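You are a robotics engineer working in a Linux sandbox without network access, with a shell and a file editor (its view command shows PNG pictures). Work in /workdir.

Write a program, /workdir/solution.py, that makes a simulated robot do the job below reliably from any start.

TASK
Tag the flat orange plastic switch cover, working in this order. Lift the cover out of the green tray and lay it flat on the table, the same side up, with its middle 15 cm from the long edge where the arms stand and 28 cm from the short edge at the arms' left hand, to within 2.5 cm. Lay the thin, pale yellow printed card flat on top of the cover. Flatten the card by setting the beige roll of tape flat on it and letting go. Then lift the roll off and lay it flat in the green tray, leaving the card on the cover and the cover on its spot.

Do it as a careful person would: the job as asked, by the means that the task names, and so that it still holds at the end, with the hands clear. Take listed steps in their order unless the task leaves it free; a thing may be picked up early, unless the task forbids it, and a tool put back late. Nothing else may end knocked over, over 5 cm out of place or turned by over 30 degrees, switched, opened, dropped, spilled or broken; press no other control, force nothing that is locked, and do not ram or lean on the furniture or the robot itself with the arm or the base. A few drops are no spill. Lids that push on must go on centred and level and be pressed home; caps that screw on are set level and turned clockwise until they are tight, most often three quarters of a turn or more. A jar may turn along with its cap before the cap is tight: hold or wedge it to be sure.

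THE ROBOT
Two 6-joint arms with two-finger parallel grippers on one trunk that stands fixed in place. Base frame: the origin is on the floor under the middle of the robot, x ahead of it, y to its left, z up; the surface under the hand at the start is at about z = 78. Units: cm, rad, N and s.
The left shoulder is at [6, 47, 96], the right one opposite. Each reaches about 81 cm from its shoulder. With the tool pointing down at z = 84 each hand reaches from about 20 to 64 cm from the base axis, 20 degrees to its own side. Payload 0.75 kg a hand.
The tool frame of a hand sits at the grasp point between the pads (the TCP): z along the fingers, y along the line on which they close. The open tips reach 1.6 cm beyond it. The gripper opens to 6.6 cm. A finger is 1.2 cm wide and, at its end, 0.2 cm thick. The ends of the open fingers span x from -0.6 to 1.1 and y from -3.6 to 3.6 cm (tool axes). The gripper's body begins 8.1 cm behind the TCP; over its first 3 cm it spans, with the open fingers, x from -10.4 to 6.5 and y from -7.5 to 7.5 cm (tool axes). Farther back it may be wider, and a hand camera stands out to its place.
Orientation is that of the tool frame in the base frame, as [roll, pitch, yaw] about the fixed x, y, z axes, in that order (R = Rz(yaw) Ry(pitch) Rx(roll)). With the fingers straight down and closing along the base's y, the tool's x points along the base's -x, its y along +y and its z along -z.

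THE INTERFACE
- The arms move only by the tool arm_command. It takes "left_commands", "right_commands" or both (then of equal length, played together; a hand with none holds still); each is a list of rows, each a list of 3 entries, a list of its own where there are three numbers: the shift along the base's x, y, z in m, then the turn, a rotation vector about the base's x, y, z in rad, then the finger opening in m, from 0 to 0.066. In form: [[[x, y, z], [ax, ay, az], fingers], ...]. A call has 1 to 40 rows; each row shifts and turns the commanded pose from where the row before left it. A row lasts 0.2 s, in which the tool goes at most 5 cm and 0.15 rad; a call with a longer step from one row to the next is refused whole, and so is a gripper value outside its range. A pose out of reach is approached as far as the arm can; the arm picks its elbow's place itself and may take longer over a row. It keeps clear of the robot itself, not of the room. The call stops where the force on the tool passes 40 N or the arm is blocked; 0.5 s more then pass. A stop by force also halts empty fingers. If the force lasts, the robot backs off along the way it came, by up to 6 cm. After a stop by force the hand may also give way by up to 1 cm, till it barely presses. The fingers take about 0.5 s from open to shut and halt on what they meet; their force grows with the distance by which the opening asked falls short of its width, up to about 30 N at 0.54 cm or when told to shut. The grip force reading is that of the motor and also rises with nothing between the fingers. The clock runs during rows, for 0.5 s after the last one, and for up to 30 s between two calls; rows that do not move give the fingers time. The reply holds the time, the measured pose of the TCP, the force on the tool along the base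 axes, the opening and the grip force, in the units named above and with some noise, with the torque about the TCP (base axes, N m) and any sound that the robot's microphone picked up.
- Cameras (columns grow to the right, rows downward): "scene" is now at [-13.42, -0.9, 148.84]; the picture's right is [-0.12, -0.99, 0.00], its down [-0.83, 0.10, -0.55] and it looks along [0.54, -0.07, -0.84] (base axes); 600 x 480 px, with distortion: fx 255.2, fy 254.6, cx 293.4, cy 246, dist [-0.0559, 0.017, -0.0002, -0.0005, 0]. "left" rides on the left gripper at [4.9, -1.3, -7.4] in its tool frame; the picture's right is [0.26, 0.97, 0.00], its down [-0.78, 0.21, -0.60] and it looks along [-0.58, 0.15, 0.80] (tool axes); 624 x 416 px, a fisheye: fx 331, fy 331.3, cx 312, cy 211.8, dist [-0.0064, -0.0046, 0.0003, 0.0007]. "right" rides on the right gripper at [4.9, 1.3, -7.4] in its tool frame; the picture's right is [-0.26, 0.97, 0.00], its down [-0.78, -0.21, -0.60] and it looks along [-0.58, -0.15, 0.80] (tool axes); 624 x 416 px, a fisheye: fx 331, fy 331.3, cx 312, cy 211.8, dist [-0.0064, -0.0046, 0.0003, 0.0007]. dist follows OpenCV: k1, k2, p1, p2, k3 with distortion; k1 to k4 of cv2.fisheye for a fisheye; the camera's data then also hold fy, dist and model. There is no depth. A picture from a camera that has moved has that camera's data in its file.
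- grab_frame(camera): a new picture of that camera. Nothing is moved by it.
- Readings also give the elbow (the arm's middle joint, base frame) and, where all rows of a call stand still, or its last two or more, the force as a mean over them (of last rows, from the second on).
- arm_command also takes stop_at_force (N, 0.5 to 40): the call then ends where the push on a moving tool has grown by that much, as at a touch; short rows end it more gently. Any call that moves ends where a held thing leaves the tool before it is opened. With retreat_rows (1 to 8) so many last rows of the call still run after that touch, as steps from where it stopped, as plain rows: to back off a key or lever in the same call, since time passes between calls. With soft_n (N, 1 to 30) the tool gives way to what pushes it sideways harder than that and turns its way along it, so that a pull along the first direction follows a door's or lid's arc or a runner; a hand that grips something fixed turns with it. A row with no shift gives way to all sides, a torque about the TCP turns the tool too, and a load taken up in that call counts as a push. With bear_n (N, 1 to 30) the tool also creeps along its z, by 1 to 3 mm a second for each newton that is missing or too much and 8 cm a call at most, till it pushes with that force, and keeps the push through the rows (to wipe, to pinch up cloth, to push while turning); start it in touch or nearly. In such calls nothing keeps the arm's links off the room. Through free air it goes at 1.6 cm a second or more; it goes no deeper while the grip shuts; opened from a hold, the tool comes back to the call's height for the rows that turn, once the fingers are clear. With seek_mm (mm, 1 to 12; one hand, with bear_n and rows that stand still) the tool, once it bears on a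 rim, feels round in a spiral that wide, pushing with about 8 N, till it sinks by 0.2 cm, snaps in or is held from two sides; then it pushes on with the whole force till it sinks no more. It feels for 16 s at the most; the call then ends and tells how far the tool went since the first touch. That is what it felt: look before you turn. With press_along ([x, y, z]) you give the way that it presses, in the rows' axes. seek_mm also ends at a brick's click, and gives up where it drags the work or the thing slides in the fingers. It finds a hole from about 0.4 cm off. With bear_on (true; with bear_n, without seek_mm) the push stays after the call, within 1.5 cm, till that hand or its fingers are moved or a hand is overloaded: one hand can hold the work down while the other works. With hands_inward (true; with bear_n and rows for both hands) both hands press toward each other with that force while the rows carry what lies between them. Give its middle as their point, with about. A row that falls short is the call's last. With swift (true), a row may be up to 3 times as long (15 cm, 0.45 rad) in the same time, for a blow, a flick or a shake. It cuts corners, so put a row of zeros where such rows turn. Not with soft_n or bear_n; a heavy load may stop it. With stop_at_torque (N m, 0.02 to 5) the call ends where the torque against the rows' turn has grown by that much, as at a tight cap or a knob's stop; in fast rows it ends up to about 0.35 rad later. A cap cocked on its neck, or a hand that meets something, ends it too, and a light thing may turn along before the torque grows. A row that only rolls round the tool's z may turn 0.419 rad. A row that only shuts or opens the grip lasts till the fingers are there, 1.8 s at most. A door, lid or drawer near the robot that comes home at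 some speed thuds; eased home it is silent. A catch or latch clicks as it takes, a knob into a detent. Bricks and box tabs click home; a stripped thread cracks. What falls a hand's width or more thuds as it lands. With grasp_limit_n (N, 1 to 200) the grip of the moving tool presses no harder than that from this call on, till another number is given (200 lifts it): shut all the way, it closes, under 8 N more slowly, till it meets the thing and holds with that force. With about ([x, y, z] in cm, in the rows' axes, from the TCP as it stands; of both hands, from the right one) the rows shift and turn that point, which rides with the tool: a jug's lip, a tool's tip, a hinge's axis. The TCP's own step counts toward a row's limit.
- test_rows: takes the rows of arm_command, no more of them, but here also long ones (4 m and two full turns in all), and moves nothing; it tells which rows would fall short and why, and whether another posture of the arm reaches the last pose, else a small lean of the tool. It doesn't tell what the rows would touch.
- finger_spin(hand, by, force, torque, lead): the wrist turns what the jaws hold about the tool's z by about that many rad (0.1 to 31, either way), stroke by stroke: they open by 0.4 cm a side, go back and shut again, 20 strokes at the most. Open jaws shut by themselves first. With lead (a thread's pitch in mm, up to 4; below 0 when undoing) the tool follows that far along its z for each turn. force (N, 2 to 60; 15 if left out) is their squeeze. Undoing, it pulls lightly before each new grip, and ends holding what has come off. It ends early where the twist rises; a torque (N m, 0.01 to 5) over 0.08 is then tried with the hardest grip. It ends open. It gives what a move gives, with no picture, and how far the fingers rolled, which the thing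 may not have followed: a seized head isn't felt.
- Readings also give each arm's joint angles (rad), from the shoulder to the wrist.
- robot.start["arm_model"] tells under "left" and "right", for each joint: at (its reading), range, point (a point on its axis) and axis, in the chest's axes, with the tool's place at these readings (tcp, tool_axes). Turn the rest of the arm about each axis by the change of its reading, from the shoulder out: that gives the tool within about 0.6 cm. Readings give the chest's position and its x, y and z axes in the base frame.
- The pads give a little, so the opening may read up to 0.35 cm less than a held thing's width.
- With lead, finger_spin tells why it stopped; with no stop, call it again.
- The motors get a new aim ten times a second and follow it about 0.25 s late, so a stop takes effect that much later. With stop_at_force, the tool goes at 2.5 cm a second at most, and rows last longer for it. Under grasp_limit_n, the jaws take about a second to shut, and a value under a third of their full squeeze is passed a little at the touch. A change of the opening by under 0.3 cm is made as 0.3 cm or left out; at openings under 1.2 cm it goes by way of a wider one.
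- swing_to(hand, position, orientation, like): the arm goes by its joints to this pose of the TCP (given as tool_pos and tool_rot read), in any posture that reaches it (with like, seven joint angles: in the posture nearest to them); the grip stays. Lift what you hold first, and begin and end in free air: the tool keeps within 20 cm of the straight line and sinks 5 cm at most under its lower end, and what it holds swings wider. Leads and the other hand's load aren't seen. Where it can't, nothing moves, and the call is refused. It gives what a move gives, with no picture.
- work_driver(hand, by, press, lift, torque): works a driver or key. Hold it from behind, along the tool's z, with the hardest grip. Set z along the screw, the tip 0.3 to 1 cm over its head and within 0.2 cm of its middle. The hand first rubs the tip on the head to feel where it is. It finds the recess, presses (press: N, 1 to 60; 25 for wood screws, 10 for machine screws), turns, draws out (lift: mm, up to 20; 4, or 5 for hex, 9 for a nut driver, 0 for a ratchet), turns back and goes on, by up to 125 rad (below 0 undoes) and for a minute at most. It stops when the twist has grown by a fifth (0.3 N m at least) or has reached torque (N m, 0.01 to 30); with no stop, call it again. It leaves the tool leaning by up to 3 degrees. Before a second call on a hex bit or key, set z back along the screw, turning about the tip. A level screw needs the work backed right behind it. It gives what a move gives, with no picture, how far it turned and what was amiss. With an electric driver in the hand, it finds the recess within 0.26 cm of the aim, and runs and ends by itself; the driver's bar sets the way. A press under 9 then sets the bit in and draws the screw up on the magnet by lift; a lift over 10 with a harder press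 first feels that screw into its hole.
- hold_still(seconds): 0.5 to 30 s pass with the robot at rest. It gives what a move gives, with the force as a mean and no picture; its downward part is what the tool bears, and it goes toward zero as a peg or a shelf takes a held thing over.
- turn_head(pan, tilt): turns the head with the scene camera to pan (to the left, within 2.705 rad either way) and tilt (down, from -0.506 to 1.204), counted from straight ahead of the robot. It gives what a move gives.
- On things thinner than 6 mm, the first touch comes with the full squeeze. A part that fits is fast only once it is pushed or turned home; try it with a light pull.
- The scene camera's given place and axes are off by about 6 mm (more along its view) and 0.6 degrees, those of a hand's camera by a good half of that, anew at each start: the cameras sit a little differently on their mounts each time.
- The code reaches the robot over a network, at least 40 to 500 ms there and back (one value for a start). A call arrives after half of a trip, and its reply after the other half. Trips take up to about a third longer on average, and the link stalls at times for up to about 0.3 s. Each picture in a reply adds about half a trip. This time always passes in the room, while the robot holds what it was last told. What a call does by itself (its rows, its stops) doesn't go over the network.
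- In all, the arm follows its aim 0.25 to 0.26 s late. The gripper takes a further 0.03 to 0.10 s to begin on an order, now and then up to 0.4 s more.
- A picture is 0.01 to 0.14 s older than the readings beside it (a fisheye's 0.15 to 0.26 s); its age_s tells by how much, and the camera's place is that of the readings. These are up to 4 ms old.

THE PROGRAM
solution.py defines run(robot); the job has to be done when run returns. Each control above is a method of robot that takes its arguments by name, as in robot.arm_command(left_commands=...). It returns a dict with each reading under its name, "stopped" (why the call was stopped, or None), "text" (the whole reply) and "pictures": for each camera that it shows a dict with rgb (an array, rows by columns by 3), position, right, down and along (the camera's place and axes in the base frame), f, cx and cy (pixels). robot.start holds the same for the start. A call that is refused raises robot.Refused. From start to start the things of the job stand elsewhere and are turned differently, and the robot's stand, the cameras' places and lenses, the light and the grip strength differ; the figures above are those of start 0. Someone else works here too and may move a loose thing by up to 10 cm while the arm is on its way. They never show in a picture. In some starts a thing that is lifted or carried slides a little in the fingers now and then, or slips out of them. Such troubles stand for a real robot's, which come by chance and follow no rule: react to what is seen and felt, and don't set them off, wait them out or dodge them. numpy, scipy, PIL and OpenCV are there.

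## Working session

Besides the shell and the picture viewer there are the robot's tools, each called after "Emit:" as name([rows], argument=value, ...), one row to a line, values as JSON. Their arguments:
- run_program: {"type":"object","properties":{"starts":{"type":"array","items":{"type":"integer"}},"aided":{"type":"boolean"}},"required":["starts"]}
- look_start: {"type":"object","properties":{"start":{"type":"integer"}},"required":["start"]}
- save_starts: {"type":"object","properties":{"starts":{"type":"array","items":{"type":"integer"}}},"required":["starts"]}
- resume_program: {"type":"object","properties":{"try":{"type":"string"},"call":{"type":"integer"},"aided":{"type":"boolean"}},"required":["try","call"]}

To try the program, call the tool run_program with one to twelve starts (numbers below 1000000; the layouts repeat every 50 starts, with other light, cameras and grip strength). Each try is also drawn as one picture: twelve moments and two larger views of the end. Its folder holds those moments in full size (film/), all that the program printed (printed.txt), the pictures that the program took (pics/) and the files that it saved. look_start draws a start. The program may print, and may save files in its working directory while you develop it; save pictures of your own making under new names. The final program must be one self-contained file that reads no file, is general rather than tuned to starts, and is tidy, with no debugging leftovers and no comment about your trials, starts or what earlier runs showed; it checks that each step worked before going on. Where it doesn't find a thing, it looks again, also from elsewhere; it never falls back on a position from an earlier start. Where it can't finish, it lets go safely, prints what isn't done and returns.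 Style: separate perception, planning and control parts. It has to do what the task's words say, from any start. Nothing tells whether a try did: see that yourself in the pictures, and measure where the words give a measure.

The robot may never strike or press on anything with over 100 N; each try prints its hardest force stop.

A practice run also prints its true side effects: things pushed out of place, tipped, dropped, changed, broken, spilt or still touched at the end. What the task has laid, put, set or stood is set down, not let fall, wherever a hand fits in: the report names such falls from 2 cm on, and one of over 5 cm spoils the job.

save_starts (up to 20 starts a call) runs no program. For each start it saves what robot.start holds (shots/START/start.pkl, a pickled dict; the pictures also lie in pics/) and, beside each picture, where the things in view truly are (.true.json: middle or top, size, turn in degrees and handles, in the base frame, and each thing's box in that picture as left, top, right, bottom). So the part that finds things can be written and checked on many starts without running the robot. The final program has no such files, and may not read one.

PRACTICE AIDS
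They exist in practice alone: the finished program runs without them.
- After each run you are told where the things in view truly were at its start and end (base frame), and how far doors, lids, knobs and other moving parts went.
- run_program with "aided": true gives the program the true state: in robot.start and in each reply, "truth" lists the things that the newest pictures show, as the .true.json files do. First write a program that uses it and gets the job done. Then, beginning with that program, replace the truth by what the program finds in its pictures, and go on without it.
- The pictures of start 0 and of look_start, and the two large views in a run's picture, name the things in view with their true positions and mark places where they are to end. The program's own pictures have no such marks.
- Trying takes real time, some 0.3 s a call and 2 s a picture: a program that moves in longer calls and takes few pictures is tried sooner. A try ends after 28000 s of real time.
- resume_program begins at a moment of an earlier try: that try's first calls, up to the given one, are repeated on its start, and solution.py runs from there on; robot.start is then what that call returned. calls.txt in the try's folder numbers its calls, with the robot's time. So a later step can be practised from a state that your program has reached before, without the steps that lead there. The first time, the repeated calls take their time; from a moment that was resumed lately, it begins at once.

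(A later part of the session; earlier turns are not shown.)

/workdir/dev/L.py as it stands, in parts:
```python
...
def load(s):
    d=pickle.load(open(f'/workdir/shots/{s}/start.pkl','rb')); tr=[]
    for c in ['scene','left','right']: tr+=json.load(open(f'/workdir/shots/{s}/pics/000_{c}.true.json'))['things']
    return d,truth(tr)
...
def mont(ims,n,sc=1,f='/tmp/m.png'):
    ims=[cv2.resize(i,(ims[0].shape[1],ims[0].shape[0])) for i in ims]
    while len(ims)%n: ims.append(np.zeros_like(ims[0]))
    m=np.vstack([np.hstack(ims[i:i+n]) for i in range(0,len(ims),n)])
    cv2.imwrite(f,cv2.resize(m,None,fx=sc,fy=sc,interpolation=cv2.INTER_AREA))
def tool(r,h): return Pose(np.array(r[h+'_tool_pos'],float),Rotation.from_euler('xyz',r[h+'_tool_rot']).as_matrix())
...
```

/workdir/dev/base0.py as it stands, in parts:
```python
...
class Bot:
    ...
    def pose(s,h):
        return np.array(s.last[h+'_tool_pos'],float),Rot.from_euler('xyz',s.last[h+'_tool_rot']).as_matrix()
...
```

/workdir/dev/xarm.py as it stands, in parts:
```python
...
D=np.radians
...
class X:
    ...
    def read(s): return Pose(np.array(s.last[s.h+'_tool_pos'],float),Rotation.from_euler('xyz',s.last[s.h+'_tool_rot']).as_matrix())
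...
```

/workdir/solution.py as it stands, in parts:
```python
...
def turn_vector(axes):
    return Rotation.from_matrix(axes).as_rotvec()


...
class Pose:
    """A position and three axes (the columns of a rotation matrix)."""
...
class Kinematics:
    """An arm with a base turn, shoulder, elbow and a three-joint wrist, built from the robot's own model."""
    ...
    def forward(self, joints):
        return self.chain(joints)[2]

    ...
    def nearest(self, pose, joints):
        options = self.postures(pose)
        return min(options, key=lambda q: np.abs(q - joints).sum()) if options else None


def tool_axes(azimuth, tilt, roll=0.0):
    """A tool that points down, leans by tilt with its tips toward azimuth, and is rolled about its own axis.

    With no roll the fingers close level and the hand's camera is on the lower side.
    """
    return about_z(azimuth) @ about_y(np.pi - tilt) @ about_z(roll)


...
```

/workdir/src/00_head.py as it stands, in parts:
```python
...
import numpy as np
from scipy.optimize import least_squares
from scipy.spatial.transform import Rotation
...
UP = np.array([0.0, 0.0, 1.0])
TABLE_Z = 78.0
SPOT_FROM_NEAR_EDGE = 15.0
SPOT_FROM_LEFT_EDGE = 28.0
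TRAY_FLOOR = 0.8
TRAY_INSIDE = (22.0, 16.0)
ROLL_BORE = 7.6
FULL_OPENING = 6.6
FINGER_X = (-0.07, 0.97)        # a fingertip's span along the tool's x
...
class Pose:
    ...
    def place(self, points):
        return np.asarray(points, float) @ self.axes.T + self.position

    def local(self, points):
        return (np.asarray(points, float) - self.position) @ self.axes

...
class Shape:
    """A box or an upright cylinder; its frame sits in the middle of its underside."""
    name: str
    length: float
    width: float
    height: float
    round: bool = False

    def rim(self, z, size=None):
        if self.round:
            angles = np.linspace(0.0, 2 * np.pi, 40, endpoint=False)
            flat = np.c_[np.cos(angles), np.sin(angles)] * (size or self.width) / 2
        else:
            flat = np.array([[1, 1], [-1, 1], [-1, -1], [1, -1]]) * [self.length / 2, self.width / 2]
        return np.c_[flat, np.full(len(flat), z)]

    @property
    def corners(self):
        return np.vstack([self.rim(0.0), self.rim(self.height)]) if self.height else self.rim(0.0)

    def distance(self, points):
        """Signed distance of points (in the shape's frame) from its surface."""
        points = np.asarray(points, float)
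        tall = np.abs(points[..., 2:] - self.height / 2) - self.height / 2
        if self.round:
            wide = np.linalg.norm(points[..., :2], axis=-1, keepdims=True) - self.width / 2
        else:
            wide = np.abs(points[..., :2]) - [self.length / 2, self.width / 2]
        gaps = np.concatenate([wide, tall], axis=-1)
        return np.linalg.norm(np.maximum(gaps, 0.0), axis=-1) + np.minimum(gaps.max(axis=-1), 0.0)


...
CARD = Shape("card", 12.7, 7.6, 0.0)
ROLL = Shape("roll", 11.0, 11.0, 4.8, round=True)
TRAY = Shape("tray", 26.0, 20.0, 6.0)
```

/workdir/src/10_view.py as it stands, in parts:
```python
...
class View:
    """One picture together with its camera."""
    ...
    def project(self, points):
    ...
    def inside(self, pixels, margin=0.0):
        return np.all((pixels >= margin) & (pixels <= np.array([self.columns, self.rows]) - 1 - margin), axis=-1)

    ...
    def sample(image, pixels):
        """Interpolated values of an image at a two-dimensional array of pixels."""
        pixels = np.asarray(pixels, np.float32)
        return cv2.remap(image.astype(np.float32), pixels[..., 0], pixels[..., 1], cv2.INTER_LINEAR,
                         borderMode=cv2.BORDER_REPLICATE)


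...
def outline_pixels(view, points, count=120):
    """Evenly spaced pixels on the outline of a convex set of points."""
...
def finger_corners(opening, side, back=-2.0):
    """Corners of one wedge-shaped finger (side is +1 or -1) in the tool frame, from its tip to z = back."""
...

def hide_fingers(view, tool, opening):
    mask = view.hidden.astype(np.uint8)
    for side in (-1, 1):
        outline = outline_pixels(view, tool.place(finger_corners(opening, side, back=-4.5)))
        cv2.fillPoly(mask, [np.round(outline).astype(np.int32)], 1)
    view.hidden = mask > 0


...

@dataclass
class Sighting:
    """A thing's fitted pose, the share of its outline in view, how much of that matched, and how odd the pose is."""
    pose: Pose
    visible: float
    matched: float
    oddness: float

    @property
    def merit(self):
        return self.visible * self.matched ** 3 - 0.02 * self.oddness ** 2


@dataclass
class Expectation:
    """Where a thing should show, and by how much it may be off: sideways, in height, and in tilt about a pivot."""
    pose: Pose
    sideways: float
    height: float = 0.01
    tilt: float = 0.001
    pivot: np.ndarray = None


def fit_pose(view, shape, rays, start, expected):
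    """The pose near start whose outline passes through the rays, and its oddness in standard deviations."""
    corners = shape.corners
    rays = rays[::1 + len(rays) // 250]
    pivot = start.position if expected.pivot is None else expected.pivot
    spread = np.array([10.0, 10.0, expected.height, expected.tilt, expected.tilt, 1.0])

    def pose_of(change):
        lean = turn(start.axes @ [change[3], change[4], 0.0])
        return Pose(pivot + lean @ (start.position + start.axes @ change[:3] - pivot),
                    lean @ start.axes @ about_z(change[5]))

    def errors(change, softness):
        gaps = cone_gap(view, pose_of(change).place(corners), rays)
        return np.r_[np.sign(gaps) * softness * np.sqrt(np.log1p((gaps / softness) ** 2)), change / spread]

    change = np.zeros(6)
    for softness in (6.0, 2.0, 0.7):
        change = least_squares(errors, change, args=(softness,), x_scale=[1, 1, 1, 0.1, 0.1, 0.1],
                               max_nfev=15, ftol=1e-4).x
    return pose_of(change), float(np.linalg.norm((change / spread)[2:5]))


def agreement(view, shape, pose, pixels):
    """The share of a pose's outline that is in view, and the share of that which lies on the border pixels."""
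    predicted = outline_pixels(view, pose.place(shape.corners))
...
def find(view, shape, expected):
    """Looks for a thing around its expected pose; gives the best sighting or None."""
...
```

View /tmp/m.png

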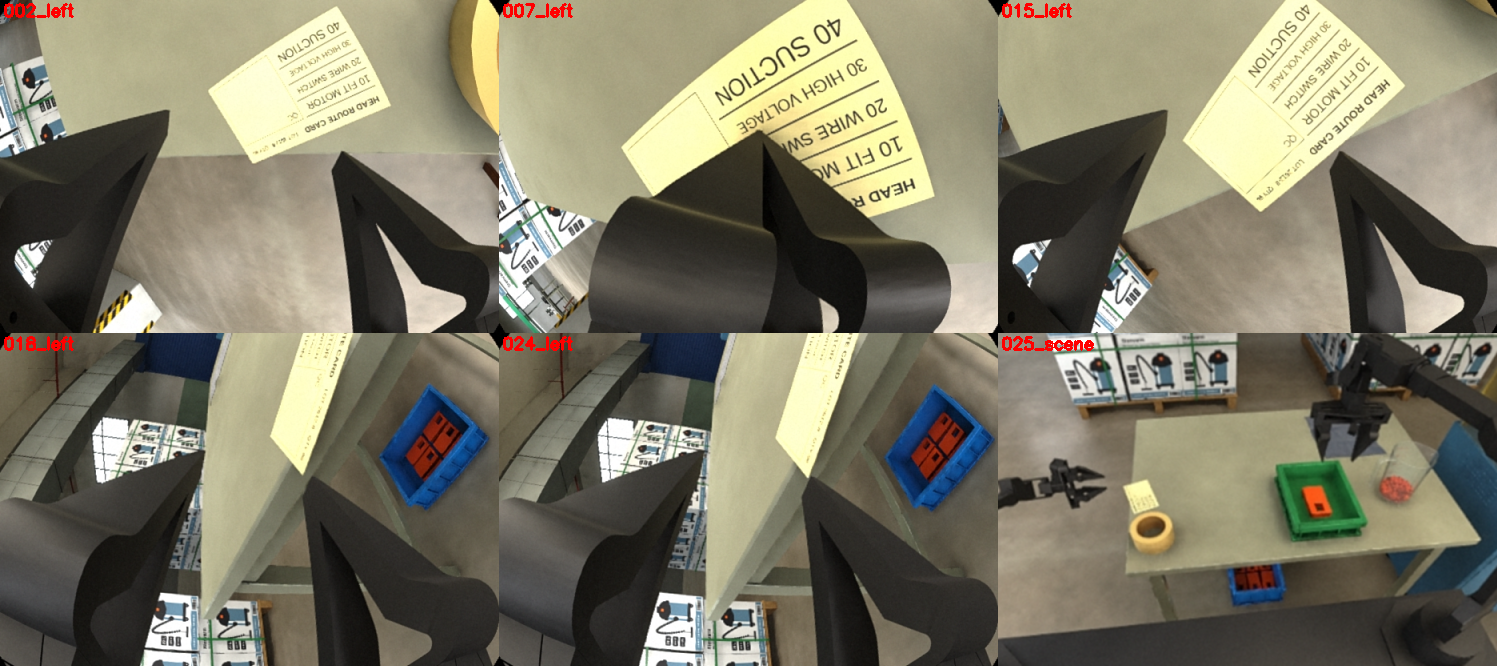

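```bash
cd /workdir; cat > dev/e4.py <<'E'
def run(robot):
    K={h:Kinematics(robot.start,h) for h in ('left','right')}
    last=robot.start
    rd=lambda r,h: np.delete(r[h+'_joint angles'],2)
    C={h:rd(last,h) for h in K}
    log=[]
    def go(T,tag,still=1,n=None):
        nonlocal last
        n=n or int(max(1,np.ceil(max(np.abs(T[h]-C[h]).sum() for h in K)/0.1)))
        rows={}
        for h in K:
            P=[K[h].forward(C[h]+(T[h]-C[h])*t) for t in np.linspace(0,1,n+1)]
            rows[h+'_commands']=[[list((b.position-a.position)/100),list(turn_vector(b.axes@a.axes.T)),0.066] for a,b in zip(P,P[1:])]+[[[0,0,0],[0,0,0],0.066]]*still
            C[h]=T[h].copy()
        for i in range(0,n+still,40): last=robot.arm_command(**{k:v[i:i+40] for k,v in rows.items()})
        log.append((tag,{h:(C[h].copy(),rd(last,h)) for h in K}))
        print(tag,*[np.round((C[h]-rd(last,h))*1000).astype(int) for h in K],last['stopped'] or '')
    Q={}
    for h,s in (('left',1),('right',-1)):
        p=Pose(np.array([58,s*25,100.]),tool_axes(-s*0.4,D(20)))
        Q[h]=K[h].nearest(p,C[h]); print(Q[h])
    go(Q,'to')
    d=np.array([1,1,-1,1,1,1.])
    for tag,a in (('+',0.08),('-',0),('-',-0.08),('+',0)):
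        go({h:Q[h]+a*d for h in K},tag)
    go(C,'hold',still=10); go(C,'hold',still=20)
    for i in range(1,8): go({h:Q[h]-0.008*i*d for h in K},'s-')
    go(C,'hold',still=10)
    print(last['text'])
    pickle.dump(log,open('log.pkl','wb'))
E
cat src/*.py dev/xarm.py dev/e4.py > solution.py
```

```text
(no output)
```

Emit:
run_program(starts=[1,2,3,4], aided=true)

```text
start 1: the program ran to its end; ended at 32 s after 15 calls; force stops 0; side effects: none; picture: runs/006_start1/film.png
truly, at the start (base frame, cm): blank switch cover middle [45.0, -39.3, 79.7], turned 0.0 degrees; moulder table top [50.0, -30.0, 78.0], turned 0.0 degrees; head route card middle [58.6, 14.2, 78.0], turned -90.0 degrees; tape roll middle [35.6, 3.9, 80.4], turned 37.0 degrees; moulder good tray top [45.0, -39.3, 78.8], turned 0.0 degrees; moulder good tray middle [45.0, -39.3, 81.0], turned 0.0 degrees
truly, at the end (base frame, cm): blank switch cover middle [45.0, -39.3, 79.7], turned 0.0 degrees; moulder table top [50.0, -30.0, 78.0], turned 0.0 degrees; head route card middle [58.6, 14.2, 78.0], turned -90.0 degrees; tape roll middle [35.6, 3.9, 80.4], turned 37.0 degrees; moulder good tray top [45.0, -39.3, 78.8], turned 0.0 degrees; moulder good tray middle [45.0, -39.3, 81.0], turned 0.0 degrees; measuring jug middle [48.0, -64.2, 85.2], turned 90.0 degrees; heat mat middle [82.2, -54.8, 78.1], its own corners [[69.6, -67.1, 78.1], [95.3, -65.7, 78.2], [94.3, -43.4, 78.1], [68.7, -44.8, 78.3]], 100% lying open
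[ 0.4   0.5   1.09 -0.    1.2   0.  ]
[ 0.4   0.5   1.09 -0.    1.2   0.  ]
to [  6 -42  32 -24 -26  10] [  2   2  -1 -10 -12   3] 
+ [  9  10  -3 -14  -6  10] [  5   9 -20 -11  13   8] 
- [  6 -37  18 -26 -21  12] [  4 -28 -19 -16  11   7] 
- [  6 -42  30 -35 -28  25] [  2 -31  -3 -15  -3   9] 
+ [ 11   5   0 -23 -11  14] [  6  11 -21  -5   8   9] 
hold [  9   4   4 -23 -12  14] [  4   9 -19  -5   8   9] 
hold [  9   2   6 -23 -12  14] [  4   7 -15  -5   8   9] 
s- [  6  -6  14 -27 -19  13] [  6  -1  -7 -17   0  11] 
s- [  5 -14   1 -30 -11  14] [  2  -9  -5 -14   2   7] 
s- [  4 -22   9 -27 -17  14] [  2 -17  -7 -14   5   6] 
s- [  7 -30  17 -34 -18  19] [  5 -25 -11 -18  11   8] 
s- [  6 -36  25 -30 -24  18] [  4 -33  -5 -19   6   7] 
s- [  8 -43  26 -34 -20  22] [  5 -34  -9 -20   5   6] 
s- [  7 -37  20 -30 -21  23] [  7 -37  -3 -23   1  17] 
hold [  7 -35  18 -28 -19  23] [  7 -35  -5 -23   1  17] 
time: 31.8
left_tool_pos: [59.32, 28.87, 100.06]
left_tool_rot: [3.082, 0.365, 2.711]
left_force: [18.0, -6.7, 2.2]
left_mean force: [19.34, -7.71, 1.87]
left_torque: [-0.04, 0.16, 0.06]
left_gripper_width: 6.59
left_finger_force: 0.2
left_joint angles: [0.337, 0.48, 0.0, 1.131, -0.028, 1.162, -0.079]
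left_elbow: [24.11, 40.7, 119.91]
right_tool_pos: [59.3, -29.01, 99.32]
right_tool_rot: [-3.077, 0.363, -2.712]
right_force: [21.3, 7.9, 2.1]
right_mean force: [22.1, 8.34, 3.09]
right_torque: [-0.04, 0.38, 0.0]
right_gripper_width: 6.59
right_finger_force: 0.0
right_joint angles: [0.337, 0.48, 0.0, 1.154, -0.033, 1.141, -0.073]
right_elbow: [24.11, -40.71, 119.9]
left joints allow a turn about the tool's z of: [2.967, -3.142]
right joints allow a turn about the tool's z of: [3.142, -2.967]
chest position: [0.0, -0.0, 96.02]
chest axes: [[1.0, 0.0, 0.0], [0.0, 1.0, 0.0], [0.0, 0.0, 1.0]]
head pan, tilt: [-0.056, 1.002]

start 2: the program ran to its end; ended at 31 s after 15 calls; force stops 0; side effects: none; picture: runs/006_start2/film.png
truly, at the start (base frame, cm): blank switch cover middle [47.9, -30.0, 79.7], turned 0.0 degrees; moulder table top [50.0, -25.0, 78.0], turned 0.0 degrees; head route card middle [53.1, 17.6, 78.0], turned 103.0 degrees; tape roll middle [38.7, 13.7, 80.4], turned -118.0 degrees; moulder good tray top [47.9, -30.0, 78.8], turned 0.0 degrees; moulder good tray middle [47.9, -30.0, 81.0], turned 0.0 degrees
truly, at the end (base frame, cm): blank switch cover middle [47.9, -30.0, 79.7], turned 0.0 degrees; moulder table top [50.0, -25.0, 78.0], turned 0.0 degrees; head route card middle [53.1, 17.6, 78.0], turned 103.0 degrees; tape roll middle [38.7, 13.7, 80.4], turned -118.0 degrees; moulder good tray top [47.9, -30.0, 78.8], turned 0.0 degrees; moulder good tray middle [47.9, -30.0, 81.0], turned 0.0 degrees; measuring jug middle [50.9, -55.0, 85.2], turned 90.0 degrees; heat mat middle [82.2, -49.8, 78.1], its own corners [[69.6, -62.1, 78.1], [95.3, -60.7, 78.2], [94.3, -38.4, 78.1], [68.7, -39.8, 78.3]], 100%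 lying open
[ 0.4   0.5   1.09  0.    1.2  -0.  ]
[ 0.4   0.5   1.09 -0.    1.2   0.  ]
to [  6  -2   5 -23 -19  12] [  5   5 -11 -16 -12  10] 
+ [  9  14 -11 -19  -2  15] [  8  10 -28 -11  10   9] 
- [  6 -44  31 -26 -30  12] [  3 -37   5 -21  -9  13] 
- [  4 -45  32 -29 -29  18] [  5 -40  11 -24 -14  17] 
+ [  9   4   8 -23 -12  16] [ 12  11 -16 -14  -4  15] 
hold [  9  -2  17 -23 -17  16] [ 12   9 -13 -14  -5  15] 
hold [  9  -2  19 -23 -17  16] [ 12   7 -11 -16  -5  15] 
s- [  6 -11  27 -27 -25  15] [  9  -1  -1 -24  -8  14] 
s- [  7 -19  19 -30 -20  15] [  5  -9   1 -19  -4   9] 
s- [  6 -27  23 -29 -24  14] [  3 -17   2 -17  -7   8] 
s- [  5 -34  21 -25 -20  13] [  8 -23  -2 -20  -4  14] 
s- [  6 -40  24 -31 -26  16] [  5 -31   5 -21  -9  12] 
s- [  6 -37  18 -31 -20  17] [  4 -32   2 -22 -11  11] 
s- [  7 -37  19 -33 -21  17] [  3 -35   3 -19  -7   8] 
hold [  9 -37  19 -32 -19  17] [  3 -33   1 -19  -7   8] 
time: 31.2
left_tool_pos: [59.33, 28.84, 100.0]
left_tool_rot: [3.088, 0.365, 2.718]
left_force: [14.8, -5.0, 0.7]
left_mean force: [16.71, -6.1, 1.33]
left_torque: [0.03, 0.26, 0.01]
left_gripper_width: 6.61
left_finger_force: 0.1
left_joint angles: [0.335, 0.482, 0.0, 1.129, -0.024, 1.162, -0.073]
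left_elbow: [24.11, 40.7, 119.8]
right_tool_pos: [59.21, -28.76, 99.61]
right_tool_rot: [-3.079, 0.365, -2.715]
right_force: [18.9, 7.5, 3.0]
right_mean force: [20.11, 7.72, 2.75]
right_torque: [0.04, 0.27, -0.05]
right_gripper_width: 6.61
right_finger_force: 0.1
right_joint angles: [0.342, 0.478, 0.0, 1.147, -0.037, 1.15, -0.063]
right_elbow: [24.0, -40.6, 119.89]
left joints allow a turn about the tool's z of: [2.967, -3.142]
right joints allow a turn about the tool's z of: [3.142, -2.967]
chest position: [-0.0, -0.02, 96.0]
chest axes: [[1.0, 0.0, 0.0], [0.0, 1.0, 0.0], [0.0, 0.0, 1.0]]
head pan, tilt: [-0.049, 0.841]

start 3: the program ran to its end; ended at 30 s after 15 calls; force stops 0; side effects: none; picture: runs/006_start3/film.png
truly, at the start (base frame, cm): blank switch cover middle [41.9, -30.0, 79.7], turned 0.0 degrees; moulder table top [50.0, -25.0, 78.0], turned 0.0 degrees; head route card middle [57.7, 18.3, 78.0], turned -43.0 degrees; tape roll middle [35.7, 14.7, 80.4], turned -13.0 degrees; moulder good tray top [41.9, -30.0, 78.8], turned 0.0 degrees; moulder good tray middle [41.9, -30.0, 81.0], turned 0.0 degrees; measuring jug middle [44.9, -55.0, 85.2], turned 90.0 degrees
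truly, at the end (base frame, cm): blank switch cover middle [41.9, -30.0, 79.7], turned 0.0 degrees; moulder table top [50.0, -25.0, 78.0], turned 0.0 degrees; head route card middle [57.7, 18.3, 78.0], turned -43.0 degrees; tape roll middle [35.7, 14.7, 80.4], turned -13.0 degrees; moulder good tray top [41.9, -30.0, 78.8], turned 0.0 degrees; moulder good tray middle [41.9, -30.0, 81.0], turned 0.0 degrees; measuring jug middle [44.9, -55.0, 85.2], turned 90.0 degrees; heat mat middle [82.2, -49.8, 78.1], its own corners [[69.6, -62.1, 78.1], [95.3, -60.7, 78.2], [94.3, -38.4, 78.1], [68.7, -39.8, 78.3]], 100% lying open
[ 0.4   0.5   1.09 -0.    1.2   0.  ]
[ 0.4   0.5   1.09 -0.    1.2   0.  ]
to [  6   5  -9 -21 -14  14] [  0   4 -11  -9  -4   9] 
+ [ 11   2   1 -16 -13  12] [  5   9 -18  -4   8   7] 
- [  6 -40  13 -24 -19  14] [  2 -38   1 -12  -4   7] 
- [  6 -35  11 -31 -22  13] [  2 -40   8 -19  -5  14] 
+ [  9   5  -6 -17  -5  14] [  7   9 -16 -10   9   9] 
hold [  7   2   3 -19 -12  14] [  7   7 -13 -10   7   9] 
hold [  7   0   6 -19 -14  14] [  7   7 -11 -10   7   7] 
s- [  6  -8  13 -27 -17  13] [  5  -3  -3 -18  -1   8] 
s- [  7 -16  19 -28 -23  14] [  2 -11   1 -11  -4   7] 
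s- [  4 -24   6 -26 -12  11] [  1 -19   8 -12  -7   7] 
s- [  8 -32  12 -32 -18  15] [  3 -27  10 -18  -8  12] 
s- [  7 -38  13 -28 -17  16] [  2 -33  10 -14  -7   7] 
s- [  5 -41  14 -25 -17  13] [  1 -39   7 -13  -6   6] 
s- [  5 -40  17 -32 -19  16] [  4 -37   5 -19  -2  10] 
hold [  7 -38  14 -32 -18  16] [  4 -37   3 -18  -2  10] 
time: 30.2
left_tool_pos: [59.29, 28.78, 99.75]
left_tool_rot: [3.087, 0.361, 2.718]
left_force: [21.3, -7.6, 2.8]
left_mean force: [22.58, -8.56, 3.81]
left_torque: [0.02, 0.42, 0.07]
left_gripper_width: 6.6
left_finger_force: 0.0
left_joint angles: [0.337, 0.483, 0.0, 1.134, -0.024, 1.161, -0.072]
left_elbow: [24.1, 40.61, 119.79]
right_tool_pos: [59.36, -28.81, 99.58]
right_tool_rot: [-3.075, 0.369, -2.716]
right_force: [18.1, 6.3, 1.7]
right_mean force: [18.63, 6.99, 2.03]
right_torque: [-0.02, 0.27, -0.03]
right_gripper_width: 6.6
right_finger_force: 0.0
right_joint angles: [0.34, 0.482, 0.0, 1.145, -0.038, 1.145, -0.066]
right_elbow: [24.1, -40.59, 119.79]
left joints allow a turn about the tool's z of: [2.967, -3.142]
right joints allow a turn about the tool's z of: [3.142, -2.967]
chest position: [0.0, -0.0, 96.0]
chest axes: [[1.0, 0.0, 0.0], [0.0, 1.0, 0.0], [0.0, 0.0, 1.0]]
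head pan, tilt: [-0.222, 0.937]

start 4: the program ran to its end; ended at 32 s after 15 calls; force stops 0; side effects: none; picture: runs/006_start4/film.png
truly, at the start (base frame, cm): blank switch cover middle [52.2, -35.0, 79.7], turned 0.0 degrees; moulder table top [50.0, -30.0, 78.0], turned 0.0 degrees; head route card middle [61.8, 15.0, 78.0], turned -9.0 degrees; tape roll middle [40.2, 9.4, 80.4], turned 128.0 degrees; moulder good tray top [52.2, -35.0, 78.8], turned 0.0 degrees; moulder good tray middle [52.2, -35.0, 81.0], turned 0.0 degrees
truly, at the end (base frame, cm): blank switch cover middle [52.2, -35.0, 79.7], turned 0.0 degrees; moulder table top [50.0, -30.0, 78.0], turned 0.0 degrees; head route card middle [61.8, 15.0, 78.0], turned -9.0 degrees; tape roll middle [40.2, 9.4, 80.4], turned 128.0 degrees; moulder good tray top [52.2, -35.0, 78.8], turned 0.0 degrees; moulder good tray middle [52.2, -35.0, 81.0], turned 0.0 degrees; measuring jug middle [55.2, -60.0, 85.2], turned 90.0 degrees; heat mat middle [82.2, -54.8, 78.1], its own corners [[69.6, -67.1, 78.1], [95.3, -65.7, 78.2], [94.3, -43.4, 78.1], [68.7, -44.8, 78.3]], 100% lying open
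[ 0.4   0.5   1.09 -0.    1.2   0.  ]
[ 0.4   0.5   1.09 -0.    1.2   0.  ]
to [  4 -35  10 -21 -12  10] [ -1   9 -22  -9   2   5] 
+ [ 12  14 -13 -19  -4  15] [  4   9 -25  -4  10   5] 
- [  6 -31  12 -23 -17  14] [  2 -35 -13 -16   9   9] 
- [  6 -36  24 -29 -28  21] [  2 -42   4 -19  -3   9] 
+ [  9  12  -4 -23 -14  16] [  6   2 -11 -10   3   9] 
hold [  9  11  -1 -24 -14  16] [  6   0  -9 -12   2   9] 
hold [  9   9   3 -24 -16  16] [  6  -2  -6 -12   2   9] 
s- [  5   1  11 -24 -19  11] [  1 -10  -3 -15   2   6] 
s- [  7  -7  17 -26 -23  14] [  2 -18  -2 -13   1   7] 
s- [  8 -15  18 -27 -21  14] [  2 -26  -1 -19   0   9] 
s- [  8 -23  26 -29 -27  15] [  3 -32   2 -20  -2  10] 
s- [  9 -29  20 -30 -23  19] [  2 -40   5 -16  -3   9] 
s- [  8 -36  19 -29 -22  22] [  3 -43   6 -20  -6  10] 
s- [  9 -38  24 -30 -25  23] [  2 -37  -4 -19   3   9] 
hold [  9 -37  22 -30 -23  23] [  2 -35  -6 -19   5   9] 
time: 32.3
left_tool_pos: [59.36, 28.93, 100.06]
left_tool_rot: [3.084, 0.365, 2.714]
left_force: [22.4, -7.5, 4.0]
left_mean force: [24.03, -8.89, 4.1]
left_torque: [0.03, 0.29, 0.03]
left_gripper_width: 6.6
left_finger_force: 0.0
left_joint angles: [0.335, 0.482, 0.0, 1.126, -0.026, 1.166, -0.079]
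left_elbow: [24.11, 40.69, 119.8]
right_tool_pos: [59.29, -28.78, 99.37]
right_tool_rot: [-3.077, 0.366, -2.714]
right_force: [21.3, 8.6, 2.6]
right_mean force: [23.38, 8.74, 3.64]
right_torque: [-0.01, 0.31, -0.05]
right_gripper_width: 6.6
right_finger_force: 0.0
right_joint angles: [0.342, 0.48, 0.0, 1.154, -0.037, 1.138, -0.065]
right_elbow: [23.99, -40.61, 119.91]
left joints allow a turn about the tool's z of: [2.967, -3.142]
right joints allow a turn about the tool's z of: [3.142, -2.967]
chest position: [-0.0, 0.0, 96.0]
chest axes: [[1.0, 0.0, 0.0], [0.0, 1.0, 0.0], [0.0, 0.0, 1.0]]
head pan, tilt: [-0.272, 0.796]
```

```bash
cd /workdir; cat > dev/t10.py <<'E'
exec(open('dev/L.py').read())
ims=[]
for s in [0,3,7,11,14,19,22,25]:
    d,t=load(s); v=View(d['pictures']['scene']); c=t['corner']
    X,Y=np.meshgrid(np.arange(85,20,-0.2),np.arange(55,-45,-0.2),indexing='ij')
    im=v.sample(v.rgb,v.project(np.stack([X,Y,0*X+78],-1)))[:,:,::-1].astype('u1').copy()
    cv2.circle(im,(int((55-c[1])*5),int((85-c[0])*5)),2,(0,0,255),-1); cv2.putText(im,str(s),(3,16),0,0.55,(0,0,255),2)
    ims.append(im)
mont(ims,3)
E
python3 dev/t10.py
python3 - <<'E'
exec(open('/workdir/dev/L.py').read())
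for s in range(30):
    d,t=load(s); c=t['corner']
    print(s,c,*[(sh.name,np.round(t[sh].position[:2]-c,1).tolist(),int(np.degrees(t[sh].yaw))) for sh in (CARD,ROLL,TRAY) if sh in t])
E
```

```text
0 [35. 20.] ('card', [28.1, -5.1], 21) ('roll', [10.8, -7.5], 174) ('tray', [17.9, -55.0], 0)
1 [30. 20.] ('card', [28.6, -5.8], -90) ('roll', [5.6, -16.1], 37) ('tray', [15.0, -59.3], 0)
2 [30. 25.] ('card', [23.1, -7.4], 103) ('roll', [8.7, -11.3], -118) ('tray', [17.9, -55.0], 0)
3 [30. 25.] ('card', [27.7, -6.7], -43) ('roll', [5.7, -10.3], -13) ('tray', [11.9, -55.0], 0)
4 [30. 20.] ('card', [31.8, -5.0], -9) ('roll', [10.2, -10.6], 128) ('tray', [22.2, -55.0], 0)
5 [30. 25.] ('card', [30.4, -5.8], 171) ('roll', [11.5, -16.0], -179) ('tray', [17.5, -55.0], 0)
6 [30. 25.] ('card', [21.0, -8.3], -86) ('roll', [9.3, -14.5], 174) ('tray', [15.0, -52.6], 0)
7 [30. 25.] ('card', [33.6, -7.5], -119) ('roll', [15.9, -10.7], 35) ('tray', [15.0, -51.7], 0)
8 [35. 30.] ('card', [33.7, -12.5], 111) ('roll', [11.2, -15.0], 166) ('tray', [15.0, -60.3], 0)
9 [30. 25.] ('card', [26.6, -10.9], -147) ('roll', [7.8, -14.6], 118) ('tray', [19.9, -55.0], 0)
10 [35. 30.] ('card', [32.9, -8.4], -121) ('roll', [10.1, -10.4], 26) ('tray', [15.0, -59.4], 0)
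11 [30. 25.] ('card', [34.6, -8.8], -74) ('roll', [12.1, -16.4], -22) ('tray', [20.5, -55.0], 0)
12 [30. 25.] ('card', [34.1, -7.4], 45) ('roll', [13.5, -15.1], -110) ('tray', [23.5, -55.0], 0)
13 [35. 20.] ('card', [26.9, -10.4], -171) ('roll', [9.6, -16.6], -179) ('tray', [19.3, -55.0], 0)
14 [30. 20.] ('card', [32.0, -7.4], 131) ('roll', [11.2, -10.4], 143) ('tray', [23.3, -55.0], 0)
15 [30. 20.] ('card', [24.9, -9.1], 104) ('roll', [10.4, -14.1], 180) ('tray', [19.8, -55.0], 0)
16 [35. 25.] ('card', [32.6, -4.9], 25) ('roll', [6.9, -13.0], -178) ('tray', [20.6, -55.0], 0)
17 [35. 30.] ('card', [25.7, -9.5], 104) ('roll', [10.3, -17.2], -85) ('tray', [18.7, -55.0], 0)
18 [35. 25.] ('card', [35.1, -5.3], 29) ('roll', [19.4, -6.8], 53) ('tray', [20.5, -55.0], 0)Traceback (most recent call last):
  File "/workdir/dev/t10.py", line 4, in <module>
    d,t=load(s); v=View(d['pictures']['scene']); c=t['corner']
                                                   ~^^^^^^^^^^
KeyError: 'corner'
Traceback (most recent call last):
  File "<stdin>", line 3, in <module>
KeyError: 'corner'
```

View /tmp/m.png

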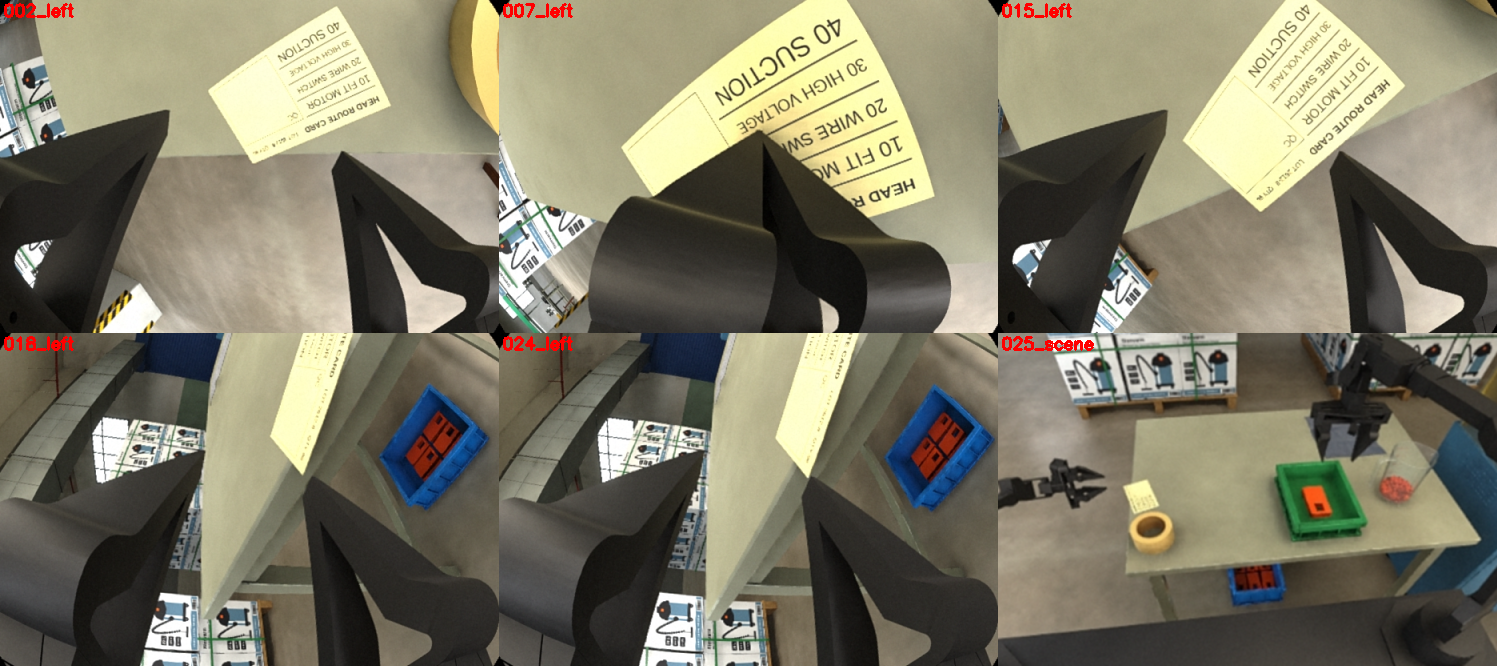

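```bash
cd /workdir; sed -i 's/\[0,3,7,11,14,19,22,25\]/[0,3,7,11,14,17,22,25,28]/' dev/t10.py; sed -i "s/c=t\['corner'\]/c=t.get('corner',np.array([30.,20]))/" dev/t10.py; python3 dev/t10.py
python3 - <<'E'
exec(open('/workdir/dev/L.py').read())
for s in range(19,30):
    d,t=load(s); c=t.get('corner',np.zeros(2))
    print(s,c,*[(sh.name,np.round(t[sh].position[:2]-c,1).tolist(),int(np.degrees(t[sh].yaw))) for sh in (CARD,ROLL,TRAY) if sh in t])
E
```

```text
19 [0. 0.] ('card', [63.8, 15.3], 119) ('roll', [39.0, 11.2], 115) ('tray', [45.0, -33.1], 0)
20 [30. 25.] ('card', [30.6, -8.9], 66) ('roll', [7.8, -15.3], -31) ('tray', [15.0, -60.3], 0)
21 [30. 25.] ('card', [34.0, -6.4], -73) ('roll', [13.3, -9.9], -157) ('tray', [19.4, -55.0], 0)
22 [35. 30.] ('card', [33.1, -5.7], -76) ('roll', [7.6, -13.9], -44) ('tray', [18.7, -55.0], 0)
23 [35. 30.] ('card', [30.3, -11.0], 118) ('roll', [5.5, -12.8], 96) ('tray', [23.3, -55.0], 0)
24 [30. 25.] ('card', [22.2, -15.8], 5) ('roll', [5.9, -17.7], -87) ('tray', [22.2, -55.0], 0)
25 [35. 40.] ('card', [35.9, -13.2], 70) ('roll', [8.8, -14.9], -81) ('tray', [15.0, -59.7], 0)
26 [30. 25.] ('card', [35.0, -7.8], -95) ('roll', [22.4, -16.4], 77) ('tray', [20.5, -55.0], 0)
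27 [35. 25.] ('card', [25.2, -12.4], 135) ('roll', [6.0, -16.6], -11) ('tray', [15.0, -60.0], 0)
28 [30. 25.] ('card', [34.7, -8.3], -152) ('roll', [9.4, -14.9], -153) ('tray', [20.6, -55.0], 0)
29 [30. 25.] ('card', [26.1, -5.5], 178) ('roll', [5.3, -11.5], 156) ('tray', [12.0, -55.0], 0)
```

View /tmp/m.png

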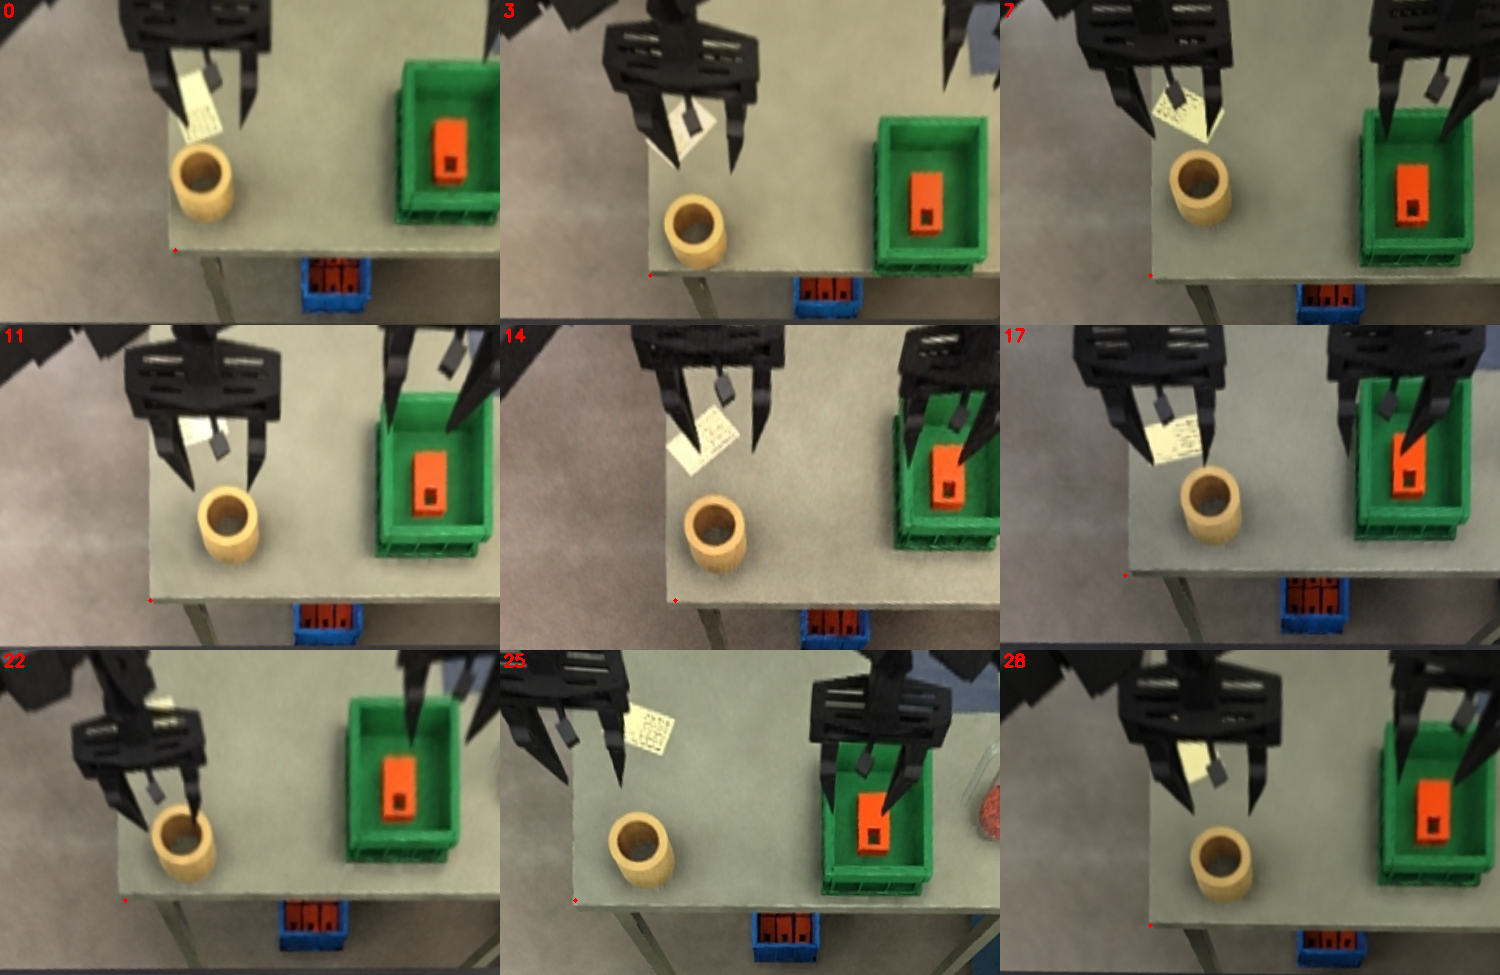

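```bash
cd /workdir; python3 - <<'E'
import re
h=open('src/00_head.py').read()
h=h.replace('''TRAY_FLOOR = 0.8
TRAY_INSIDE = (22.0, 16.0)
ROLL_BORE = 7.6
''','')
h=h.replace('''    """A box or an upright cylinder; its frame sits in the middle of its underside."""''','''    """A box or an upright cylinder, perhaps hollow above a floor; its frame sits in the middle of its underside."""''')
h=h.replace('''    round: bool = False

    def rim(self, z, size=None):
        if self.round:
            angles = np.linspace(0.0, 2 * np.pi, 40, endpoint=False)
            flat = np.c_[np.cos(angles), np.sin(angles)] * (size or self.width) / 2
''','''    round: bool = False
    hollow: "Shape" = None
    floor: float = 0.0

    def rim(self, z):
        if self.round:
            angles = np.linspace(0.0, 2 * np.pi, 40, endpoint=False)
            flat = np.c_[np.cos(angles), np.sin(angles)] * self.width / 2
''')
h=h[:h.index('    def distance(self, points):')]+'''    @property
    def skeleton(self):
        """Points spread over the whole shape."""
        if self.round:
            return self.corners
        return box_points((-self.length / 2, self.length / 2), (-self.width / 2, self.width / 2), (0.0, self.height))

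    def side_distance(self, points):
        """Signed distance of points (in the shape's frame) from its footprint, seen from above."""
        flat = np.asarray(points, float)[..., :2]
        if self.round:
            return np.linalg.norm(flat, axis=-1) - self.width / 2
        return corner_distance(*np.moveaxis(np.abs(flat) - [self.length / 2, self.width / 2], -1, 0))

    def distance(self, points):
        """Signed distance of points (in the shape's frame) from its surface."""
        points = np.asarray(points, float)
        solid = corner_distance(self.side_distance(points), np.abs(points[..., 2] - self.height / 2) - self.height / 2)
        return np.maximum(solid, -self.hollow.distance(points - self.floor * UP)) if self.hollow else solid


COVER = Shape("cover", 11.0, 6.0, 1.8)
CARD = Shape("card", 12.7, 7.6, 0.0)
ROLL = Shape("roll", 11.0, 11.0, 4.8, round=True, hollow=Shape("bore", 7.6, 7.6, 40.0, round=True), floor=-10.0)
TRAY = Shape("tray", 26.0, 20.0, 6.0, hollow=Shape("well", 22.0, 16.0, 40.0), floor=0.8)
TABLE = Shape("table", 60.0, 100.0, 4.0)


@dataclass
class Scene:
    """The things' poses and the table's near left corner, whose x runs along the left edge and y off the table."""
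    corner: Pose
    poses: dict

    @property
    def table(self):
        return self.corner @ Pose.flat(TABLE.length / 2, -TABLE.width / 2, -TABLE.height)

    @property
    def spot(self):
        return self.corner.place([SPOT_FROM_NEAR_EDGE, -SPOT_FROM_LEFT_EDGE, 0.0])

    def shifted(self, shift):
        return Scene(self.corner.shifted(shift), {shape: pose.shifted(shift) for shape, pose in self.poses.items()})

    def support(self, shape, position):
        """What a thing with its middle at this position would lie on, and at which height."""
        if shape is not TRAY and TRAY in self.poses and TRAY.side_distance(self.poses[TRAY].local(position)) < 0:
            return TRAY, TABLE_Z + TRAY.floor
        if shape in (CARD, ROLL) and COVER in self.poses and COVER.side_distance(self.poses[COVER].local(position)) < 0:
            return COVER, self.poses[COVER].position[2] + COVER.height
        return TABLE, TABLE_Z
'''
h=h.replace('''@dataclass
class Pose:''','''def corner_distance(a, b):
    """Signed distance from a corner, given the signed distances from its two faces."""
    return np.hypot(np.maximum(a, 0.0), np.maximum(b, 0.0)) + np.minimum(np.maximum(a, b), 0.0)


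def box_points(*spans):
    return np.array(list(product(*(np.linspace(low, high, 1 + int(np.ceil((high - low) / 2.6))) for low, high in spans))))


@dataclass
class Pose:''')
h=h.replace('from scipy.optimize','from scipy.ndimage import gaussian_filter1d, maximum_filter1d\nfrom scipy.optimize')
open('src/00_head.py','w').write(h)

v=open('src/10_view.py').read()
v=v.replace('''def hide_fingers(view, tool, opening):
    mask = view.hidden.astype(np.uint8)
    for side in (-1, 1):
        outline = outline_pixels(view, tool.place(finger_corners(opening, side, back=-4.5)))
        cv2.fillPoly(mask, [np.round(outline).astype(np.int32)], 1)
    view.hidden = mask > 0
''','''def silhouette(view, points):
    """The pixels that a convex set of points covers."""
    outline = np.round(outline_pixels(view, points)).astype(np.int32)
    return cv2.fillPoly(np.zeros(view.hidden.shape, np.uint8), [outline], 1) > 0


def hide_fingers(view, tool, opening):
    for side in (-1, 1):
        view.hidden |= silhouette(view, tool.place(finger_corners(opening, side, back=-4.5)))
''')
v=v.rstrip('\n')+'''


def find_edge(view, guess, half_length, reach):
    """The first straight change of colour met on the way out along guess's y, as a pose like guess; or None."""
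    along, across = np.linspace(-half_length, half_length, 61), np.arange(-reach, reach, 0.1)
    strip = np.stack([*np.meshgrid(along, across, indexing="ij"), np.zeros((len(along), len(across)))], axis=-1)
    angles = np.radians(np.arange(-7.0, 7.1, 0.5) if view.fisheye else np.arange(-2.0, 2.1, 0.25))
    blur = 2.0 if view.fisheye else 3.0
    strengths = []
    for angle in angles:
        pixels = view.project((guess @ Pose.flat(0, 0, 0, angle)).place(strip))
        blind = ~view.inside(pixels, 2.0) | (view.sample(view.hidden, pixels) > 0)
        blind = maximum_filter1d(blind, int(6 * blur) + 1, axis=1)
        change = gaussian_filter1d(view.sample(view.logs, pixels), blur, axis=1, order=1) * blur * np.sqrt(2 * np.pi)
        usual = np.ma.median(np.ma.array(change, mask=np.repeat(blind[..., None], 3, axis=2)), axis=0).filled(0.0)
        strengths.append(np.linalg.norm(usual, axis=1) * ((~blind).sum(axis=0) >= 12))
    strongest = np.max(strengths, axis=0)
    peaks = np.flatnonzero((strongest == maximum_filter1d(strongest, 15)) & (strongest > 0.04))
    if len(peaks) == 0:
        return None
    angle = angles[np.argmax(np.array(strengths)[:, peaks[0]])]
    return guess @ Pose.flat(0, 0, 0, angle) @ Pose.flat(0.0, across[peaks[0]], 0.0)


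def find_corner(view):
    """The table's near left corner in a picture from the head, or None."""
    near = find_edge(view, Pose.flat(35.0, -12.0, TABLE_Z, np.pi / 2), 32.0, 14.0)
    left = near and find_edge(view, Pose.flat(near.position[0] + 24.0, 32.0, TABLE_Z), 22.0, 24.0)
    if not left:
        return None
    back = near.local(left.position)[1] / (near.axes[:, 1] @ left.axes[:, 0])
    return Pose.flat(*left.place([-back, 0.0, 0.0]), (left.yaw + near.yaw - np.pi / 2) / 2)

'''
open('src/10_view.py','w').write(v)
E
cat > dev/t11.py <<'E'
exec(open('dev/L.py').read())
for s in range(30):
    d,t=load(s); v=View(d['pictures']['scene']); c=t.get('corner',np.array([30.,25]))
    t0=time.time(); k=find_corner(v); t1=time.time()-t0
    if k is None: print(s,'none'); continue
    f=find(v,COVER,Expectation(Pose.flat(50,-30,78.8),30)); r=find(v,ROLL,Expectation(Pose.flat(45,10,78),30))
    rel=lambda f,sh: k.local(f.pose.position)[:2]-(t[sh].position[:2]-c) if f and sh in t else None
    print(s,k.position[:2]-c,round(np.degrees(k.yaw),1),'cover rel',rel(f,COVER),'roll rel',rel(r,ROLL),round(t1,2))
E
python3 dev/t11.py
```

```text
0 [ 9.62 -7.99] -0.9 cover rel [-8.79  9.1 ] roll rel [-9.14  9.4 ] 0.25
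1 [  0.07 -12.01] 0.1 cover rel [-0.08 12.36] roll rel [ 0.03 12.21] 0.23
2 [  6.97 -13.28] 2.0 cover rel [-8.33 13.66] roll rel [-7.01 14.45] 0.2
3 [  0.79 -16.19] -0.6 cover rel [ 0.57 16.89] roll rel [ 0.11 16.68] 0.19
4 [11.34 -7.39] -1.6 cover rel [-9.51  8.16] roll rel [-10.74   7.89] 0.2
5 [10.4  -9.52] 0.3 cover rel [-9.92  9.17] roll rel [-9.99  9.81] 0.19
6 [  6.94 -16.43] 0.1 cover rel [-7.42 16.31] roll rel [-7.92 16.42] 0.19
7 [ -0.76 -11.81] 0.0 cover rel [ 0.29 11.78] roll rel [-0.03 11.69] 0.17
8 [  6.46 -20.77] 1.9 cover rel [-7.32 21.09] roll rel [-5.55 21.42] 0.16
9 [ 12.86 -15.43] 0.1 cover rel [-12.53  14.77] roll rel [-12.46  15.4 ] 0.15
10 [  5.56 -17.41] -0.3 cover rel [-4.3  15.96] roll rel [-5.2  16.51] 0.19
11 [ 11.22 -11.67] 0.5 cover rel [-10.55  11.45] roll rel [-10.57  11.92] 0.2
12 [ 17.18 -15.22] 0.1 cover rel [-16.23  14.86] roll rel [-16.66  15.21] 0.17
13 [  3.06 -11.17] 1.7 cover rel [-5.17 10.77] roll rel [-3.75 10.88] 0.19
14 [15.94 -7.39] -1.6 cover rel [-15.1    8.89] roll rel [-16.15   8.98] 0.18
15 [ 4.88 -8.47] 1.9 cover rel [-6.09  7.17] roll rel [-5.47  8.13] 0.17
16 [ 12.79 -12.57] -0.8 cover rel [-11.03  12.25] roll rel [-11.71  12.73] 0.17
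17 [  9.87 -17.95] 0.1 cover rel [-8.52 16.92] roll rel [-8.66 17.42] 0.17
18 [ 0.4  -1.91] 0.4 cover rel [0.13 2.96] roll rel [0.16 3.25] 0.19
19 [  3.69 -17.23] 0.0 cover rel [-3.72 17.51] roll rel [-3.85 17.47] 0.16
20 [ 3.18 -8.  ] -1.0 cover rel [-2.27  9.04] roll rel [-3.07  9.21] 0.17
21 [  8.31 -12.54] 0.8 cover rel [-7.49 11.13] roll rel [-7.1  12.04] 0.18
22 [  0.98 -14.57] -0.9 cover rel [ 1.59 15.71] roll rel [ 0.51 16.03] 0.19
23 [ -1.3  -19.07] -0.8 cover rel [ 0.68 20.35] roll rel [ 0.03 19.57] 0.16
24 [ 12.43 -14.86] 0.3 cover rel [-11.95  15.85] roll rel [-11.46  15.94] 0.17
25 [-1.11 -9.47] -1.0 cover rel [ 0.79 10.24] roll rel [ 0.19 10.13] 0.16
26 [-2.59 -0.2 ] 1.0 cover rel [ 1.98 -1.35] roll rel [ 2.53 -0.54] 0.2
27 [  0.1  -14.44] 0.6 cover rel [-0.63 14.85] roll rel [ 0.21 15.35] 0.17
28 [ 10.48 -10.49] -1.6 cover rel [-8.69 10.  ] roll rel [-9.75 10.5 ] 0.16
29 [  4.   -13.12] 0.6 cover rel [-2.69 12.5 ] roll rel [-2.65 13.78] 0.16
```

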